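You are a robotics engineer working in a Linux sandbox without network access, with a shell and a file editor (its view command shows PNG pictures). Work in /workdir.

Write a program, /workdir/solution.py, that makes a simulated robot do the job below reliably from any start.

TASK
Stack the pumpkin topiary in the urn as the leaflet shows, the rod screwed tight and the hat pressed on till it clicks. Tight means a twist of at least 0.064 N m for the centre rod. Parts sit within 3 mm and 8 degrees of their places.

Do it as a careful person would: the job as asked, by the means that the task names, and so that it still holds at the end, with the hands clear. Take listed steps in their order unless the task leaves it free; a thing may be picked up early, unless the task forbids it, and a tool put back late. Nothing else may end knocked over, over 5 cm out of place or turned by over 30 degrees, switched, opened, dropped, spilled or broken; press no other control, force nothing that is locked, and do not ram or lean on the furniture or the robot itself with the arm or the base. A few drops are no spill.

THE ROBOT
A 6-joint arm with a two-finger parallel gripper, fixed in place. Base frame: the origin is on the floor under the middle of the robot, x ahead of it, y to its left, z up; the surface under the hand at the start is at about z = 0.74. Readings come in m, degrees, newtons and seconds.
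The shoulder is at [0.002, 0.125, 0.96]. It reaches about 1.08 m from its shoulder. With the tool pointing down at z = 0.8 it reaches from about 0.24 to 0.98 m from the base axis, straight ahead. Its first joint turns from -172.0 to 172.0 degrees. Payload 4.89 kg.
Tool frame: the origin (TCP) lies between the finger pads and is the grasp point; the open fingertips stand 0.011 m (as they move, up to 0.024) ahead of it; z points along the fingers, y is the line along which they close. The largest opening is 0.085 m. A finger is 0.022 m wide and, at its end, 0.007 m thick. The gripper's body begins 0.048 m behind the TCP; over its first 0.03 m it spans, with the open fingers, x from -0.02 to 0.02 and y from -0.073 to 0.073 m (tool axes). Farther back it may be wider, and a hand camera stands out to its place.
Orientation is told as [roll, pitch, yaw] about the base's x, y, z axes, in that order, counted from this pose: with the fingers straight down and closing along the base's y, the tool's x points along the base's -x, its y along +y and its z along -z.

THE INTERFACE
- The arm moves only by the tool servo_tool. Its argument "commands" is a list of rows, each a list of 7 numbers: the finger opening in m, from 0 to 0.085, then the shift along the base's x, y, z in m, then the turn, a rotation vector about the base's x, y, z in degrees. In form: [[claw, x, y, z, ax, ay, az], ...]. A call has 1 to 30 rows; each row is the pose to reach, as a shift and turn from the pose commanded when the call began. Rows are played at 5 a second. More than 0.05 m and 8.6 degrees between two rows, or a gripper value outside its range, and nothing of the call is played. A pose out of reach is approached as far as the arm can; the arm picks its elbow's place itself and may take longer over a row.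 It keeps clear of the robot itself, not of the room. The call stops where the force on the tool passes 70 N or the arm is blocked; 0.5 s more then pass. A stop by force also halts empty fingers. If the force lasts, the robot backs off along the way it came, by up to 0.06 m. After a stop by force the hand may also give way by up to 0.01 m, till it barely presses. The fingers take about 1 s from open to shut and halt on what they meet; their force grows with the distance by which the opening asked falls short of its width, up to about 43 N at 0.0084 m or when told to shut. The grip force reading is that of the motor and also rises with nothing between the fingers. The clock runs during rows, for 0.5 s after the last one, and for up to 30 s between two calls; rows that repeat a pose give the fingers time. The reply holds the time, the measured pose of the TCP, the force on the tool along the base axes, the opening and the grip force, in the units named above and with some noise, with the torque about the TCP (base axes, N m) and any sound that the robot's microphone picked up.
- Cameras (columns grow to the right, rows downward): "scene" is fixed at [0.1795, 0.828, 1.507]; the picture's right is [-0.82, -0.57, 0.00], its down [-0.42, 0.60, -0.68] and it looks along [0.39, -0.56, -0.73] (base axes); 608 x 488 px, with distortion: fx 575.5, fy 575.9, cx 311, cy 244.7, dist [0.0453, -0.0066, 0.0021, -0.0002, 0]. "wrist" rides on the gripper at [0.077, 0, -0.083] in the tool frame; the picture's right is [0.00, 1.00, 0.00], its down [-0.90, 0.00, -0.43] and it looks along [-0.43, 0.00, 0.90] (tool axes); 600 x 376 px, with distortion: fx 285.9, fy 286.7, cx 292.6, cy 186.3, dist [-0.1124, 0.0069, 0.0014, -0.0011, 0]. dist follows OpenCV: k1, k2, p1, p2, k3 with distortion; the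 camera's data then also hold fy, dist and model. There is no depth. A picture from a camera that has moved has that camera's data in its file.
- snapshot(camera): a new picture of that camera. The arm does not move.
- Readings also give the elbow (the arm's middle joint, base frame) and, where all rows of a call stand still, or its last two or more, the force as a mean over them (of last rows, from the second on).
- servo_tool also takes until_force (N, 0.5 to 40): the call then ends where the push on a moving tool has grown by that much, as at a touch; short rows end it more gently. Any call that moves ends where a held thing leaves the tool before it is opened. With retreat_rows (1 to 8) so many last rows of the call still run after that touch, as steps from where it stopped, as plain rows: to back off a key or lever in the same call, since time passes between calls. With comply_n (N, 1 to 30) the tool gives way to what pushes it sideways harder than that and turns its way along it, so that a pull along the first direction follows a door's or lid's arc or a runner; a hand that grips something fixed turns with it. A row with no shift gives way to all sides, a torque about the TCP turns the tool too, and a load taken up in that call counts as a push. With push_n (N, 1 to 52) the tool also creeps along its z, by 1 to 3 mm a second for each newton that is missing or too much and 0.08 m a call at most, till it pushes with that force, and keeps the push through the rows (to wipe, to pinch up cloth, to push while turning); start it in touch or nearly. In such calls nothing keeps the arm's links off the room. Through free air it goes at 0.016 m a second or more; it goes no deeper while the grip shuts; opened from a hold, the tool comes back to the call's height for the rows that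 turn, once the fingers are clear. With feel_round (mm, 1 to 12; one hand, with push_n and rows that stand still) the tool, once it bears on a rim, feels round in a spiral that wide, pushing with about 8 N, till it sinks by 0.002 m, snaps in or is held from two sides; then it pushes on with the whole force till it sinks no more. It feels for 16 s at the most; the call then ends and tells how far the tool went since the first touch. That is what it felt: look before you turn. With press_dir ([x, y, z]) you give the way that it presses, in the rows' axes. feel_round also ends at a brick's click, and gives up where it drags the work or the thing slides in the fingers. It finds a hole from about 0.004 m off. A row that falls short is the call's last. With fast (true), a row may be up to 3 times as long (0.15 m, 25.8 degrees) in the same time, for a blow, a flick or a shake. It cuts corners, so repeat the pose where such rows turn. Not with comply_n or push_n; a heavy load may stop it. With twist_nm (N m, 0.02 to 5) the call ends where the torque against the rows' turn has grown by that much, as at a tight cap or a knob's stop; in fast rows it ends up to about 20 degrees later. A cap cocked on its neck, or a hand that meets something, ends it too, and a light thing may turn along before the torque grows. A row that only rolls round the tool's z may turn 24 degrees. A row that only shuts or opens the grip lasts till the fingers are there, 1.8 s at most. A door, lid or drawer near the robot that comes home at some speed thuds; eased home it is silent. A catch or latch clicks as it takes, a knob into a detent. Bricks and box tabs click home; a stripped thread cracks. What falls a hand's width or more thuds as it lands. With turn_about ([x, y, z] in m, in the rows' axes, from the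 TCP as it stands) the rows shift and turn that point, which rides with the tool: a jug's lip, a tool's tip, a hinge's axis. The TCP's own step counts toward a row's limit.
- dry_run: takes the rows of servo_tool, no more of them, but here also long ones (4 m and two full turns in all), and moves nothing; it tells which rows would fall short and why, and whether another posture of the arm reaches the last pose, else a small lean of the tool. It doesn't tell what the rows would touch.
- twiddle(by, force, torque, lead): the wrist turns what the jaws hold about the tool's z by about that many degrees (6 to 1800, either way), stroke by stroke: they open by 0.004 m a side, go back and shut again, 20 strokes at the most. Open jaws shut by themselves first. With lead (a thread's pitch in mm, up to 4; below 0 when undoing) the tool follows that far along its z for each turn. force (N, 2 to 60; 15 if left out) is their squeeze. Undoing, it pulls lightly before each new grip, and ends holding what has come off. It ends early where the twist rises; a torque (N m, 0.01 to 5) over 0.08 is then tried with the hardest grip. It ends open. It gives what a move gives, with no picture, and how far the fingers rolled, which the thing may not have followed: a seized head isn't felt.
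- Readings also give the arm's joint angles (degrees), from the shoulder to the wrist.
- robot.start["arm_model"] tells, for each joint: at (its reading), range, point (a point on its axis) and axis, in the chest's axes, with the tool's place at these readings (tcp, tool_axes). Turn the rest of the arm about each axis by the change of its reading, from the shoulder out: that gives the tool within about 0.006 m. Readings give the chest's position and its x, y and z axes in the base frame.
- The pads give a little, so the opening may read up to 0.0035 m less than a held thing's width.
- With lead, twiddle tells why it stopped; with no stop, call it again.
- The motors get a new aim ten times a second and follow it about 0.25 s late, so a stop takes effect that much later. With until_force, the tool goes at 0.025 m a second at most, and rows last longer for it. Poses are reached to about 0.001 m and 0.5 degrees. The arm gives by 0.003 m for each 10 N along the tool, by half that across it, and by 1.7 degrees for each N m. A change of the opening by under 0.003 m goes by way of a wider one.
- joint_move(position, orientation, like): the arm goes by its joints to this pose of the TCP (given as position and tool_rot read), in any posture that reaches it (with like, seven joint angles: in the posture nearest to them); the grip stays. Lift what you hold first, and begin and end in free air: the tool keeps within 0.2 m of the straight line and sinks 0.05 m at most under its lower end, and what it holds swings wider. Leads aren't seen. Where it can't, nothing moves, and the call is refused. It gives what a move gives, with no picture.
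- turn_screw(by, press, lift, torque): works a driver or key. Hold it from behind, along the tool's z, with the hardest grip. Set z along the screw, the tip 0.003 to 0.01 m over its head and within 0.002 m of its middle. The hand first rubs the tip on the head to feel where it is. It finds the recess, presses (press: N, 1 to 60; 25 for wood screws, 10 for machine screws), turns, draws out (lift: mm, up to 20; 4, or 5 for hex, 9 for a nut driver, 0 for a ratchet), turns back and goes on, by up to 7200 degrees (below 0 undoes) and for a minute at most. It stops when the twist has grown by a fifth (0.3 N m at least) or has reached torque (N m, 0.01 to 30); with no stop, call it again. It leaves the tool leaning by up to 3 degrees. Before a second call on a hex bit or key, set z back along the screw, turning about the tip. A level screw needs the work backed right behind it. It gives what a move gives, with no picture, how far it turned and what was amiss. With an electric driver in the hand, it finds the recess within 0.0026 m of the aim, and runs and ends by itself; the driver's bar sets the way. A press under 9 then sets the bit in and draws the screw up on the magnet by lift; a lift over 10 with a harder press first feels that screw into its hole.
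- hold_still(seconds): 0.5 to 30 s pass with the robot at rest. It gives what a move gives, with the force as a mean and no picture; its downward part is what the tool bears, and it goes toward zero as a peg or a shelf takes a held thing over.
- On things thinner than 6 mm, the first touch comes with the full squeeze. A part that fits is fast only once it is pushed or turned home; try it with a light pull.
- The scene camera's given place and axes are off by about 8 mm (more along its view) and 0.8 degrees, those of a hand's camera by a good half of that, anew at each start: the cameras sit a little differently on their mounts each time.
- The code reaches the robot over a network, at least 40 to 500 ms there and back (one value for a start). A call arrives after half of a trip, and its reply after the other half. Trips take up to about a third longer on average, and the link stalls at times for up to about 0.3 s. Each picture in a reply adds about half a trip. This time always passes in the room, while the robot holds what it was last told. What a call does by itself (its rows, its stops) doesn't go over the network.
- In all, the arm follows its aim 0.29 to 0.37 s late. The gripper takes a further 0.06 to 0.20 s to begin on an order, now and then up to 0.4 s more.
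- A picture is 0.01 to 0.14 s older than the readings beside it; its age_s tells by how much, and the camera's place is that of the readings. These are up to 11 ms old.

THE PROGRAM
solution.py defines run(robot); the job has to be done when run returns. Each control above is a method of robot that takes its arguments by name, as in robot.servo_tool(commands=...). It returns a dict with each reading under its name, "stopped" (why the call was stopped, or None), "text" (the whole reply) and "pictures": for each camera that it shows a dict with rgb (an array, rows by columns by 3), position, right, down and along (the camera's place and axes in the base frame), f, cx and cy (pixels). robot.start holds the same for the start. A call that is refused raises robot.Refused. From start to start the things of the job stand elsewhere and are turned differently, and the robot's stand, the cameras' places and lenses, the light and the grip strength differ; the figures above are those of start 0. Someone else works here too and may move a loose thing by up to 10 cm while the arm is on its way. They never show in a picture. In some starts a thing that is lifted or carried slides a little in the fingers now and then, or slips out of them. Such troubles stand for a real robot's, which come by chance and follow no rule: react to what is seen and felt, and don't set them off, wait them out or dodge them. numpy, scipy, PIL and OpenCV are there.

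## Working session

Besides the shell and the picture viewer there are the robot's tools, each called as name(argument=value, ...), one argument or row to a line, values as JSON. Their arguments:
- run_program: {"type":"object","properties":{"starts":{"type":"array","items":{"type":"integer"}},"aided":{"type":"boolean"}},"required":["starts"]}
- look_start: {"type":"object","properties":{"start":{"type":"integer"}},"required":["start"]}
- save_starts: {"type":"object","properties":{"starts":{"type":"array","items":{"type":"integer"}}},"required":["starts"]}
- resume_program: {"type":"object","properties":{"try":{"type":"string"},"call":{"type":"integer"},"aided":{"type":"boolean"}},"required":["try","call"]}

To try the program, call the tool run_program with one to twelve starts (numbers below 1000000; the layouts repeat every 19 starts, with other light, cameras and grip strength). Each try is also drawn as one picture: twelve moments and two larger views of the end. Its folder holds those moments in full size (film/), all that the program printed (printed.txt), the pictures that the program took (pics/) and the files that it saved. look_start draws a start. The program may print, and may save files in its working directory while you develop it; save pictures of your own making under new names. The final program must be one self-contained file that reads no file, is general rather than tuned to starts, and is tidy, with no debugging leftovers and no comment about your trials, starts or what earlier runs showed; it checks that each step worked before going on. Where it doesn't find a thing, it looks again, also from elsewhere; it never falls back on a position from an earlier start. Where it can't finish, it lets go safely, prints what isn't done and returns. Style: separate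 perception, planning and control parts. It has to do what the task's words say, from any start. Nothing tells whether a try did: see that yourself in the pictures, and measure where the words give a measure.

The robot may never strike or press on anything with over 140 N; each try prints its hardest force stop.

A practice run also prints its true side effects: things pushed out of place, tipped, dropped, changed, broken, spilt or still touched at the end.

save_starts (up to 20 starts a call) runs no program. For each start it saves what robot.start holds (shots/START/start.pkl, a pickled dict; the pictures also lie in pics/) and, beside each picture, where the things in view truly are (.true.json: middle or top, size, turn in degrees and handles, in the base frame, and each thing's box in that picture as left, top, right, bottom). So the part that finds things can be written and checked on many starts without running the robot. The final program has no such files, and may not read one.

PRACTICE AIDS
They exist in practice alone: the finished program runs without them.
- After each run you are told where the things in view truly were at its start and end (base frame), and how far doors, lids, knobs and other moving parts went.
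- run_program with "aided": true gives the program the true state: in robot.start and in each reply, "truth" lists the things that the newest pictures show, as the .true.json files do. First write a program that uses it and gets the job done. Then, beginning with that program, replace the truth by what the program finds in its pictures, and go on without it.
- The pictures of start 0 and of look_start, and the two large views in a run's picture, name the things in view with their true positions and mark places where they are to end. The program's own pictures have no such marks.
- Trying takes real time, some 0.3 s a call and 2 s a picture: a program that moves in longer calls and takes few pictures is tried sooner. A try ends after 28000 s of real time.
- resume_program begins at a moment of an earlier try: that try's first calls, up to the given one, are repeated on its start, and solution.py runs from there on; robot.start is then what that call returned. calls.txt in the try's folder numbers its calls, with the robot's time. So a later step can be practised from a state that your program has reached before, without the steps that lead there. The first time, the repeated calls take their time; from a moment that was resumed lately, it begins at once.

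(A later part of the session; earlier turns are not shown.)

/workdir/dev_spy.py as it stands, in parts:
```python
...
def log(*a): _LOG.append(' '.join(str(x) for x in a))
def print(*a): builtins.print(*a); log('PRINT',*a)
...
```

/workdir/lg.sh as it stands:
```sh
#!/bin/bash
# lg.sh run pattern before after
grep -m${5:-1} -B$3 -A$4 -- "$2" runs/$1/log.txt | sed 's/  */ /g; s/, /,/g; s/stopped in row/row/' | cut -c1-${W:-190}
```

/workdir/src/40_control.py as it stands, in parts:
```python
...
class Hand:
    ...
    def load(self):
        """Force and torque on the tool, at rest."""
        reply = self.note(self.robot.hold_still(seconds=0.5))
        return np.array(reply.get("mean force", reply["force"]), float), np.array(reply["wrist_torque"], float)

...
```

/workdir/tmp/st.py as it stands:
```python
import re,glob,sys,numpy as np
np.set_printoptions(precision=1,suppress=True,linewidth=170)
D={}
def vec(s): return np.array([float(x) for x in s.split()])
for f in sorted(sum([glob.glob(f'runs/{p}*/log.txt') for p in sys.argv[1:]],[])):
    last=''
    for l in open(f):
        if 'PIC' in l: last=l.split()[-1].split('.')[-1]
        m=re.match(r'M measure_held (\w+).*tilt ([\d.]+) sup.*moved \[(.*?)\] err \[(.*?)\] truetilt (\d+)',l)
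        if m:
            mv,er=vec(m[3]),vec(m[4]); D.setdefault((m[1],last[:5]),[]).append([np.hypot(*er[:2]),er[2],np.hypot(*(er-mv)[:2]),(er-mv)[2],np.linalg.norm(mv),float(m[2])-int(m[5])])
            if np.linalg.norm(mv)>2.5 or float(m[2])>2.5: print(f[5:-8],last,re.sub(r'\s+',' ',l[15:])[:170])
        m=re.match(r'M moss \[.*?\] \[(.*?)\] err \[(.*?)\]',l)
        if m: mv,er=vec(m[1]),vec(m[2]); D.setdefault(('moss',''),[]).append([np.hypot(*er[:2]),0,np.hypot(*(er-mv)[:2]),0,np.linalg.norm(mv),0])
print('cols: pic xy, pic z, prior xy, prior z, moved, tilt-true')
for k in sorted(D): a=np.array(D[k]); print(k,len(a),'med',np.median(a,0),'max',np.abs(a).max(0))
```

```bash
cd /workdir
python3 - <<'E'
import re
for s in (20,14):
    out=[]
    L=open(f'/workdir/runs/014_start{s}/log.txt').read().split('\n')
    for l in L:
        if 'give_way.load' in l or ('TOUCH' in l and 'slide_on' in l):
            m=re.match(r'\s+\. (\d+) (\S+) \S+ \[(.*?)\] \[(.*?)\] F (\[.*?\]) T (\[.*?\]) g (\S+) \S+ foot (\S+)',l)
            if 'load' in l: out.append(f'{m[1]} {m[3]} | {m[4]} F{m[5]} T{m[6]} g{m[7]} foot {m[8]}'.replace(', ',','))
    print(s); print('\n'.join(out))
E
```

```text
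20
66 0.2469,-0.552,0.9354 | 0.1,-0.6,-90.0 F[0.21,0.19,0.18] T[0.0,-0.01,0.02] g0.0119 foot 0.8220
69 0.2462,-0.5518,0.9353 | 0.1,-0.6,-90.0 F[-0.01,0.34,0.16] T[-0.01,0.01,0.0] g0.0119 foot 0.8219
74 0.2512,-0.5521,0.9353 | 0.1,-0.6,-90.0 F[-0.13,0.07,0.06] T[-0.01,0.01,-0.01] g0.0119 foot 0.8219
77 0.2512,-0.5521,0.9353 | 0.1,-0.6,-90.0 F[0.28,-0.16,0.2] T[0.0,0.01,0.03] g0.0119 foot 0.8219
82 0.2497,-0.5488,0.9355 | 0.1,-0.6,-90.0 F[0.02,-0.11,0.16] T[-0.01,-0.02,0.0] g0.0119 foot 0.8221
85 0.2497,-0.5488,0.9355 | 0.1,-0.6,-90.0 F[-0.2,0.05,0.26] T[0.01,0.01,0.02] g0.0119 foot 0.8221
90 0.2485,-0.55,0.9353 | 0.1,-0.6,-90.0 F[0.23,-0.03,0.05] T[0.02,-0.01,0.01] g0.0119 foot 0.8219
93 0.2485,-0.55,0.9353 | 0.1,-0.6,-90.0 F[0.07,0.06,0.23] T[0.0,0.02,0.03] g0.0119 foot 0.8219
98 0.2465,-0.5522,0.9354 | 0.1,-0.6,-90.0 F[-0.07,0.07,0.15] T[-0.01,0.04,0.03] g0.0119 foot 0.8220
101 0.2465,-0.5523,0.9354 | 0.1,-0.6,-90.0 F[0.07,-0.37,0.02] T[0.01,0.01,0.03] g0.0119 foot 0.8220
150 0.2445,-0.5563,0.8917 | -0.1,27.0,-151.6 F[0.3,2.25,0.23] T[-0.02,0.0,0.02] g0.0569 foot 0.8607
220 0.2461,-0.5568,0.9343 | 0.0,27.0,-114.7 F[1.69,0.27,0.3] T[-0.01,-0.05,0.01] g0.0486 foot 0.9080
14
66 0.3482,-0.7002,0.9344 | 0.5,-0.5,-89.9 F[-0.24,0.61,-0.18] T[0.07,0.04,-0.02] g0.0116 foot 0.8196
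113 0.355,-0.7003,0.8675 | -0.1,27.0,11.0 F[-2.09,-0.11,-0.21] T[0.01,0.04,0.0] g0.0566 foot 0.8394
116 0.3541,-0.7013,0.8609 | 0.3,26.9,11.2 F[-2.12,4.69,-0.93] T[0.1,0.06,0.0] g0.0566 foot 0.8328
119 0.3539,-0.7013,0.8577 | 0.9,27.4,11.5 F[-0.56,3.55,-0.01] T[0.02,-0.03,0.0] g0.0566 foot 0.8297
153 0.3543,-0.7021,0.9603 | 0.2,26.8,10.4 F[-1.16,2.7,-0.46] T[0.1,0.03,-0.02] g0.0469 foot 0.9312
156 0.354,-0.7017,0.9495 | 0.1,26.8,10.4 F[-0.72,3.29,-0.84] T[0.06,0.03,-0.02] g0.0469 foot 0.9204
221 0.351,-0.6991,0.9581 | 0.9,26.9,55.7 F[1.2,2.81,-0.88] T[0.07,-0.05,-0.01] g0.0468 foot 0.9300
224 0.3519,-0.699,0.9464 | 1.0,27.0,55.7 F[-0.46,3.28,-0.82] T[0.03,0.01,0.01] g0.0468 foot 0.9183
```

```bash
cd /workdir; W=150 ./lg.sh 014_start20 "measure_held centre" 2 52 | grep -v "PIC\|give_way" | sed 's/T \[.*\] g/g/' | cut -c1-140; grep -h "M moss\|M calib" runs/014_start14/log.txt | sed 's/  */ /g' | cut -c1-130
```

```text
M moss [ 0.24852864 -0.55290656 0.81001391] [-0.3 -0.2 0. ] err [-0.5 0.1 29. ] truetilt 0 yawerr 15.0
M measure_held centre rod [ 0.2487 -0.5851 0.9781] tilt 0.7 sup 0.95 vis 0.66 moved [-0.2 -0.7 -0.6] err [-0.3 -0.1 -0.9] truetilt 0 yawerr 
 . 60 line_up_over_urn 69.1 [0.25,-0.551,0.9578] [0.1,-0.6,-90.0] F [0.0,-0.7,0.1] g 0.0119 24.7 foot 0.8438 dry2 
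M measure_held centre rod [ 0.2501 -0.5515 0.9124] tilt 0.5 sup 0.94 vis 0.66 moved [0.2 0.9 0.5] err [0.1 0.5 0.4] truetilt 1 yawerr 0.1
 . 62 slide_on.line_up 70.5 [0.2488,-0.5516,0.9469] [0.1,-0.6,-90.0] F [-0.1,-0.4,1.2] g 0.0119 24.4 foot 0.8335 
 . 63 slide_on.line_up 71.6 [0.2487,-0.5516,0.9428] [0.1,-0.6,-90.0] F [0.4,0.1,-0.4] g 0.0119 24.6 foot 0.8294 
 . 64 slide_on.line_up 72.8 [0.2477,-0.5524,0.9376] [0.1,-0.6,-90.0] F [0.5,0.4,0.1] g 0.0119 24.8 foot 0.8242 
 . 65 slide_on.feel_along 74.1 [0.2468,-0.552,0.9354] [0.1,-0.6,-90.0] F [0.1,0.1,0.5] g 0.0119 24.8 foot 0.8220 row 4: TOUCH 
 . 68 slide_on.feel_along 77.6 [0.2461,-0.5518,0.9353] [0.1,-0.6,-90.0] F [0.6,0.5,0.5] g 0.0119 24.9 foot 0.8219 row 3: TOUCH 
 . 71 slide_on 81.0 [0.2458,-0.5527,0.9415] [0.1,-0.6,-90.0] F [1.2,-0.3,-1.0] g 0.0119 24.8 foot 0.8281 
 . 72 slide_on.line_up 82.1 [0.2508,-0.5513,0.9383] [0.1,-0.6,-90.0] F [-0.2,0.5,-0.3] g 0.0119 24.8 foot 0.8249 
 . 73 slide_on.feel_along 83.9 [0.2512,-0.5521,0.9353] [0.1,-0.6,-90.0] F [1.0,-0.4,0.6] g 0.0119 24.9 foot 0.8219 row 6: TOUCH 
 . 76 slide_on.feel_along 87.4 [0.2512,-0.5521,0.9353] [0.1,-0.6,-90.0] F [-0.5,-0.5,0.4] g 0.0119 24.7 foot 0.8219 row 3: TOUCH 
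 . 79 slide_on 90.8 [0.2509,-0.5532,0.9414] [0.1,-0.6,-90.0] F [0.1,-0.2,-0.3] g 0.0119 24.8 foot 0.8280 
 . 80 slide_on.line_up 91.9 [0.2491,-0.5493,0.9383] [0.1,-0.6,-90.0] F [0.5,-0.4,0.4] g 0.0119 25.1 foot 0.8249 
 . 81 slide_on.feel_along 93.5 [0.2497,-0.5487,0.9355] [0.1,-0.6,-90.0] F [0.0,0.2,0.5] g 0.0119 24.9 foot 0.8221 row 5: TOUCH 
 . 84 slide_on.feel_along 97.0 [0.2497,-0.5488,0.9355] [0.1,-0.6,-90.0] F [-0.2,0.1,-0.2] g 0.0119 24.4 foot 0.8221 row 3: TOUCH
 . 87 slide_on 100.5 [0.2486,-0.5484,0.9413] [0.1,-0.6,-90.0] F [1.4,0.4,-0.6] g 0.0119 24.8 foot 0.8279 
 . 88 slide_on.line_up 101.6 [0.2482,-0.5496,0.9381] [0.1,-0.6,-90.0] F [0.5,-0.2,-0.5] g 0.0119 24.9 foot 0.8247 
 . 89 slide_on.feel_along 103.4 [0.2485,-0.55,0.9353] [0.1,-0.6,-90.0] F [0.1,0.5,0.3] g 0.0119 25.0 foot 0.8219 row 6: TOUCH 
 . 92 slide_on.feel_along 106.9 [0.2485,-0.55,0.9353] [0.1,-0.6,-90.0] F [0.2,0.2,-0.2] g 0.0119 24.7 foot 0.8219 row 3: TOUCH 
 . 95 slide_on 110.3 [0.2485,-0.5498,0.9408] [0.1,-0.6,-90.0] F [-0.6,-0.2,-0.5] g 0.0119 25.3 foot 0.8274 
 . 96 slide_on.line_up 111.4 [0.2466,-0.5517,0.9378] [0.1,-0.6,-90.0] F [-0.6,0.0,-0.4] g 0.0119 25.0 foot 0.8244 
 . 97 slide_on.feel_along 113.0 [0.2465,-0.5523,0.9354] [0.1,-0.6,-90.0] F [-0.3,0.9,0.4] g 0.0119 25.4 foot 0.8220 row 5: TOUCH 
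 . 100 slide_on.feel_along 116.6 [0.2465,-0.5523,0.9354] [0.1,-0.6,-90.0] F [-0.2,0.0,-0.6] g 0.0119 24.6 foot 0.8220 row 3: TOUCH 
 . 103 slide_on 120.0 [0.2466,-0.5524,0.9414] [0.1,-0.6,-90.0] F [-0.6,-0.2,0.6] g 0.0119 25.0 foot 0.8280 
 . 104 slide_on.line_up 121.1 [0.2474,-0.5537,0.9382] [0.1,-0.6,-90.0] F [-0.3,0.7,-0.1] g 0.0119 25.0 foot 0.8248 
 . 105 slide_on.feel_along 123.0 [0.2481,-0.5527,0.9315] [0.1,-0.6,-90.0] F [1.3,0.7,-0.8] g 0.0119 24.2 foot 0.8181 
 . 106 slide_on.feel_along 124.4 [0.2484,-0.5526,0.9296] [0.1,-0.7,-90.0] F [2.3,-1.2,-0.1] g 0.0119 24.8 foot 0.8162 row 4: TOUC
 . 107 tighten_rod.set_opening 125.9 [0.2477,-0.5522,0.9296] [0.1,-0.7,-89.9] F [0.56,0.1,0.17] g 0.0196 0.1 
 . 108 tighten_rod 127.0 [0.2485,-0.5527,0.9294] [0.1,0.3,-90.0] F [0.4,-0.3,-0.2] g 0.0196 0.1 
 . 109 tighten_rod.twiddle 155.8 [0.249,-0.5528,0.9281] [0.1,0.6,-89.9] F [0.05,-0.12,0.03] g 0.0186 0.1 {'fingers rolled': 360.
 . 110 tighten_rod 156.9 [0.249,-0.5528,0.9293] [-0.1,0.1,-89.9] F [0.7,0.0,0.4] g 0.0186 0.1 
M calibrate moss in the urn [ 0.3542 -0.7047 0.81 ] tilt 0.0 sup 0.95 vis 0.81 moved [0. 0. 0.] err [ 5.2 -3.7 29. ] truetilt 0 ya
M calibrate moss in the urn [ 0.3493 -0.7014 0.8095] tilt 0.0 sup 0.90 vis 0.92 moved [0. 0. 0.] err [ 0.3 -0.4 28.5] truetilt 0 y
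M moss [ 0.34943477 -0.70191359 0.80948572] [ 0.1 -0.5 0. ] err [ 0.4 -0.9 28.5] truetilt 0 yawerr -14.0
M moss [ 0.34980631 -0.70181804 0.80948572] [ 0.4 -0.1 0. ] err [ 0.8 -0.8 28.5] truetilt 0 yawerr -14.0
M moss [ 0.34988344 -0.70183216 0.80948572] [ 0.3 -0.1 0. ] err [ 0.9 -0.8 28.5] truetilt 0 yawerr -14.0
M moss [ 0.35021028 -0.70186247 0.80948572] [ 0.5 -0.1 0. ] err [ 1.2 -0.9 28.5] truetilt 0 yawerr -14.0
M moss [ 0.35007432 -0.70155318 0.80948572] [0.1 0.3 0. ] err [ 1.1 -0.6 28.5] truetilt 0 yawerr -14.0
M moss [ 0.35009267 -0.70172088 0.80948572] [ 0.1 -0. 0. ] err [ 1.1 -0.7 28.5] truetilt 0 yawerr -14.0
M moss [ 0.34995894 -0.7017785 0.80948572] [-0.1 -0.1 0. ] err [ 1. -0.8 28.5] truetilt 0 yawerr -14.0
```

```bash
cd /workdir; sed -n '60,66p' runs/014_start20/calls.txt | cut -c1-400; ls runs/014_start20
```

```text
60 69.1 s servo_tool
61 69.3 s snapshot
62 70.5 s servo_tool
63 71.6 s servo_tool
64 72.8 s servo_tool
65 74.1 s servo_tool
66 75.2 s hold_still
calls.txt
film
film.png
log.pkl
log.txt
pics
printed.txt
solution.py
```

```bash
cd /workdir; cat > solution.py <<'E'
import numpy as np, pickle
def run(robot):
    out=[]; cmd=np.zeros(6)
    def mv(d,tag,n=2):
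        nonlocal cmd
        d=np.array(list(d)+[0]*(6-len(d)),float); d[:3]*=1e-3
        r=robot.servo_tool(commands=[[.085,*d]]*n); cmd=cmd+d
        out.append((tag,cmd.copy(),r['position'],r['tool_rot'],r['joint angles']))
    robot.servo_tool(commands=[[.085,.03*k,0,0,0,0,0] for k in range(1,6)])
    mv([0,0,0],'0'); mv([0,0,0],'0')
    for ax in (1,0):
        e=np.eye(3)[ax]
        for s in (1,-1):
            for k in range(10): mv(s*.3*e,'xy'[ax])
    for k in range(5): mv([0,0,-1],'z')
    for k in range(3): mv([0,0,1],'z')
    for k in range(4):
        mv([4,4,6],'away'); mv([-4,-4,-6],'back')
    for k in range(3):
        mv([-4,-4,6],'away'); mv([4,4,-6],'back')
    for k in range(3):
        mv([0,0,6],'away'); mv([0,0,-6],'back')
    pickle.dump(out,open('out.pkl','wb'))
E
```

```text
(no output)
```

run_program(
  starts=[20],
  aided=true,
)

```text
start 20: the program ran to its end; ended at 81 s after 71 calls; force stops 0; side effects: none; picture: runs/015_start20/film.png
truly, at the start (base frame, m): granite urn middle [0.249, -0.553, 0.781], turned -60.0 degrees; large bored pumpkin middle [0.122, -0.604, 0.764], turned -82.0 degrees; leaf collar middle [0.315, -0.724, 0.744], turned 64.0 degrees; medium bored pumpkin middle [-0.076, -0.597, 0.757], turned -6.0 degrees; leaf collar middle [0.434, -0.661, 0.748], turned 47.0 degrees; small bored pumpkin middle [0.132, -0.722, 0.759], turned 113.0 degrees; centre rod middle [0.415, -0.735, 0.814], turned -180.0 degrees; witch hat middle [0.222, -0.786, 0.768], turned -56.0 degrees
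truly, at the end (base frame, m): granite urn middle [0.249, -0.553, 0.781], turned -60.0 degrees; large bored pumpkin middle [0.122, -0.604, 0.764], turned -82.0 degrees; leaf collar middle [0.315, -0.724, 0.744], turned 64.0 degrees; medium bored pumpkin middle [-0.076, -0.597, 0.757], turned -6.0 degrees; leaf collar middle [0.434, -0.661, 0.748], turned 47.0 degrees; small bored pumpkin middle [0.132, -0.722, 0.759], turned 113.0 degrees; centre rod middle [0.415, -0.735, 0.814], turned -180.0 degrees; witch hat middle [0.222, -0.786, 0.768], turned -56.0 degrees
```

```bash
cd /workdir; python3 - <<'E'
import pickle,numpy as np
np.set_printoptions(precision=1,suppress=True,linewidth=170)
O=pickle.load(open('runs/015_start20/out.pkl','rb')); p0=np.array(O[0][2]); print(p0,O[0][3])
for k,(tag,c,p,r,j) in enumerate(O):
    if tag=='away': continue
    print(tag,c[:3]*1e3,'err',(np.array(p)-p0-c[:3])*1e3,r,end='\n' if k%2 or tag=='back' else '  |  ')
E
```

```text
[ 0.5 -0.3  1.1] [0.0, 0.0, 0.0]
0 [0. 0. 0.] err [0. 0. 0.] [0.0, 0.0, 0.0]  |  0 [0. 0. 0.] err [0. 0. 0.] [0.0, 0.0, 0.0]
y [0.  0.3 0. ] err [ 0.  -0.3  0. ] [0.0, 0.0, 0.0]  |  y [0.  0.6 0. ] err [ 0.  -0.6 -0.1] [0.0, 0.0, 0.0]
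y [0.  0.9 0. ] err [-0.6  0.3 -0.2] [0.0, 0.0, 0.0]  |  y [0.  1.2 0. ] err [-0.6 -0.  -0.2] [0.0, 0.0, 0.0]
y [0.  1.5 0. ] err [-0.4  1.  -0.2] [0.0, 0.0, 0.0]  |  y [0.  1.8 0. ] err [-0.4  0.7 -0.2] [0.0, 0.0, 0.0]
y [0.  2.1 0. ] err [-1.   1.6 -0.2] [0.0, 0.0, 0.0]  |  y [0.  2.4 0. ] err [-1.   1.3 -0.2] [0.0, 0.0, 0.0]
y [0.  2.7 0. ] err [-0.6  1.9 -0.3] [0.0, 0.0, 0.0]  |  y [0. 3. 0.] err [-0.6  1.5 -0.3] [0.0, 0.0, 0.0]
y [0.  2.7 0. ] err [-0.9  0.9  0. ] [0.0, 0.0, 0.0]  |  y [0.  2.4 0. ] err [-0.9  1.3  0. ] [0.0, 0.0, 0.0]
y [0.  2.1 0. ] err [-0.9  1.6  0. ] [0.0, 0.0, 0.0]  |  y [0.  1.8 0. ] err [-1.3  1.1 -0.4] [0.0, 0.0, 0.0]
y [0.  1.5 0. ] err [-1.3  1.5 -0.4] [0.0, 0.0, 0.0]  |  y [0.  1.2 0. ] err [-0.2  1.2 -0.1] [0.0, 0.0, 0.0]
y [0.  0.9 0. ] err [-0.2  1.5 -0.1] [0.0, 0.0, 0.0]  |  y [0.  0.6 0. ] err [-0.2  1.8 -0.1] [0.0, 0.0, 0.0]
y [0.  0.3 0. ] err [-0.6  1.  -0.2] [0.0, 0.0, 0.0]  |  y [0. 0. 0.] err [-0.6  1.4 -0.2] [0.0, 0.0, 0.0]
x [0.3 0.  0. ] err [-0.9  1.4 -0.2] [0.0, 0.0, 0.0]  |  x [0.6 0.  0. ] err [-1.2  1.4 -0.2] [0.0, 0.0, 0.0]
x [0.9 0.  0. ] err [-0.5  1.1  0.1] [0.0, 0.0, 0.0]  |  x [1.2 0.  0. ] err [-0.8  1.   0.1] [0.0, 0.0, 0.0]
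x [1.5 0.  0. ] err [-1.1  1.   0.1] [0.0, 0.0, 0.0]  |  x [1.8 0.  0. ] err [-1.4  1.   0.1] [0.0, 0.0, 0.0]
x [2.1 0.  0. ] err [-0.8  0.9 -1. ] [0.0, 0.0, 0.0]  |  x [2.4 0.  0. ] err [-1.2  0.9 -1. ] [0.0, 0.0, 0.0]
x [2.7 0.  0. ] err [-1.5  0.9 -1. ] [0.0, 0.0, 0.0]  |  x [3. 0. 0.] err [-0.6  0.4 -1. ] [0.0, 0.0, 0.0]
x [2.7 0.  0. ] err [-1.4  0.8 -0.1] [0.0, 0.0, 0.0]  |  x [2.4 0.  0. ] err [-0.2  0.8  0. ] [0.0, 0.0, 0.0]
x [2.1 0.  0. ] err [-0.9  1.   0. ] [0.0, 0.0, 0.0]  |  x [1.8 0.  0. ] err [-0.6  1.   0. ] [0.0, 0.0, 0.0]
x [1.5 0.  0. ] err [0.2 1.9 0. ] [0.0, 0.0, 0.0]  |  x [1.2 0.  0. ] err [-1.   1.2 -0.1] [0.0, 0.0, 0.0]
x [0.9 0.  0. ] err [-0.6  1.3 -0.1] [0.0, 0.0, 0.0]  |  x [0.6 0.  0. ] err [-0.3  1.3 -0.1] [0.0, 0.0, 0.0]
x [0.3 0.  0. ] err [-0.   1.3 -0.1] [0.0, 0.0, 0.0]  |  x [0. 0. 0.] err [ 0.3  1.3 -0.1] [0.0, 0.0, 0.0]
z [ 0.  0. -1.] err [-0.4  1.5 -1. ] [0.0, 0.0, 0.0]  |  z [ 0.  0. -2.] err [-0.6  1.3 -1. ] [0.0, 0.0, 0.0]
z [ 0.  0. -3.] err [-0.4  1.2 -0.8] [0.0, 0.0, 0.0]  |  z [ 0.  0. -4.] err [-0.9  0.3 -0.9] [0.0, 0.0, 0.0]
z [ 0.  0. -5.] err [-0.4  1.3 -0.9] [0.0, 0.0, 0.0]  |  z [ 0.  0. -4.] err [-0.7  1.3 -0.7] [0.0, 0.0, 0.0]
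z [ 0.  0. -3.] err [-0.4  1.3 -0.7] [0.0, 0.0, 0.0]  |  z [ 0.  0. -2.] err [-0.8  0.3 -0.5] [0.0, 0.0, 0.0]
back [ 0.  0. -2.] err [-0.5  1.4 -0.7] [0.0, 0.0, 0.0]
back [ 0.  0. -2.] err [-0.2  1.1 -0.3] [0.0, 0.0, 0.0]
back [ 0.  0. -2.] err [-0.2  1.   0.5] [0.0, 0.0, 0.0]
back [ 0.  0. -2.] err [-0.4  1.  -0.1] [0.0, 0.0, 0.0]
back [ 0.  0. -2.] err [-0.8  1.1 -0. ] [0.0, 0.0, 0.0]
back [ 0.  0. -2.] err [ 0.   0.8 -0. ] [0.0, 0.0, 0.0]
back [ 0.  0. -2.] err [-0.7  1.2 -0.4] [0.0, 0.0, 0.0]
back [ 0.  0. -2.] err [-0.7  0.9 -0.5] [0.0, 0.0, 0.0]
back [ 0.  0. -2.] err [-1.1  1.2 -0.3] [0.0, 0.0, 0.0]
back [ 0.  0. -2.] err [-1.2  1.2  0.5] [0.0, 0.0, 0.0]
```

```bash
cd /workdir && ls && cat build.sh && wc -l src/*
```

```text
aided_v1.py
build.sh
dev_aided.py
dev_spy.py
ds.py
exp1.py
exp2.py
exp3.py
exp4.py
exp5.py
exp6.py
lab.py
lg.sh
lib0.py
pics
runs
shots
show.py
solution.py
src
start0
t.py
tmp
#!/bin/bash
# build.sh [dev [extra.py]]
cd /workdir; cat src/[1-5]*.py > solution.py
if [ "$1" = dev ]; then cat dev_spy.py $2 >> solution.py; fi
python3 -c "import ast;ast.parse(open('solution.py').read())"
  278 src/10_common.py
  281 src/20_perception.py
  278 src/21_finding.py
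  355 src/30_planning.py
  137 src/40_control.py
  356 src/50_job.py
 1685 total
```

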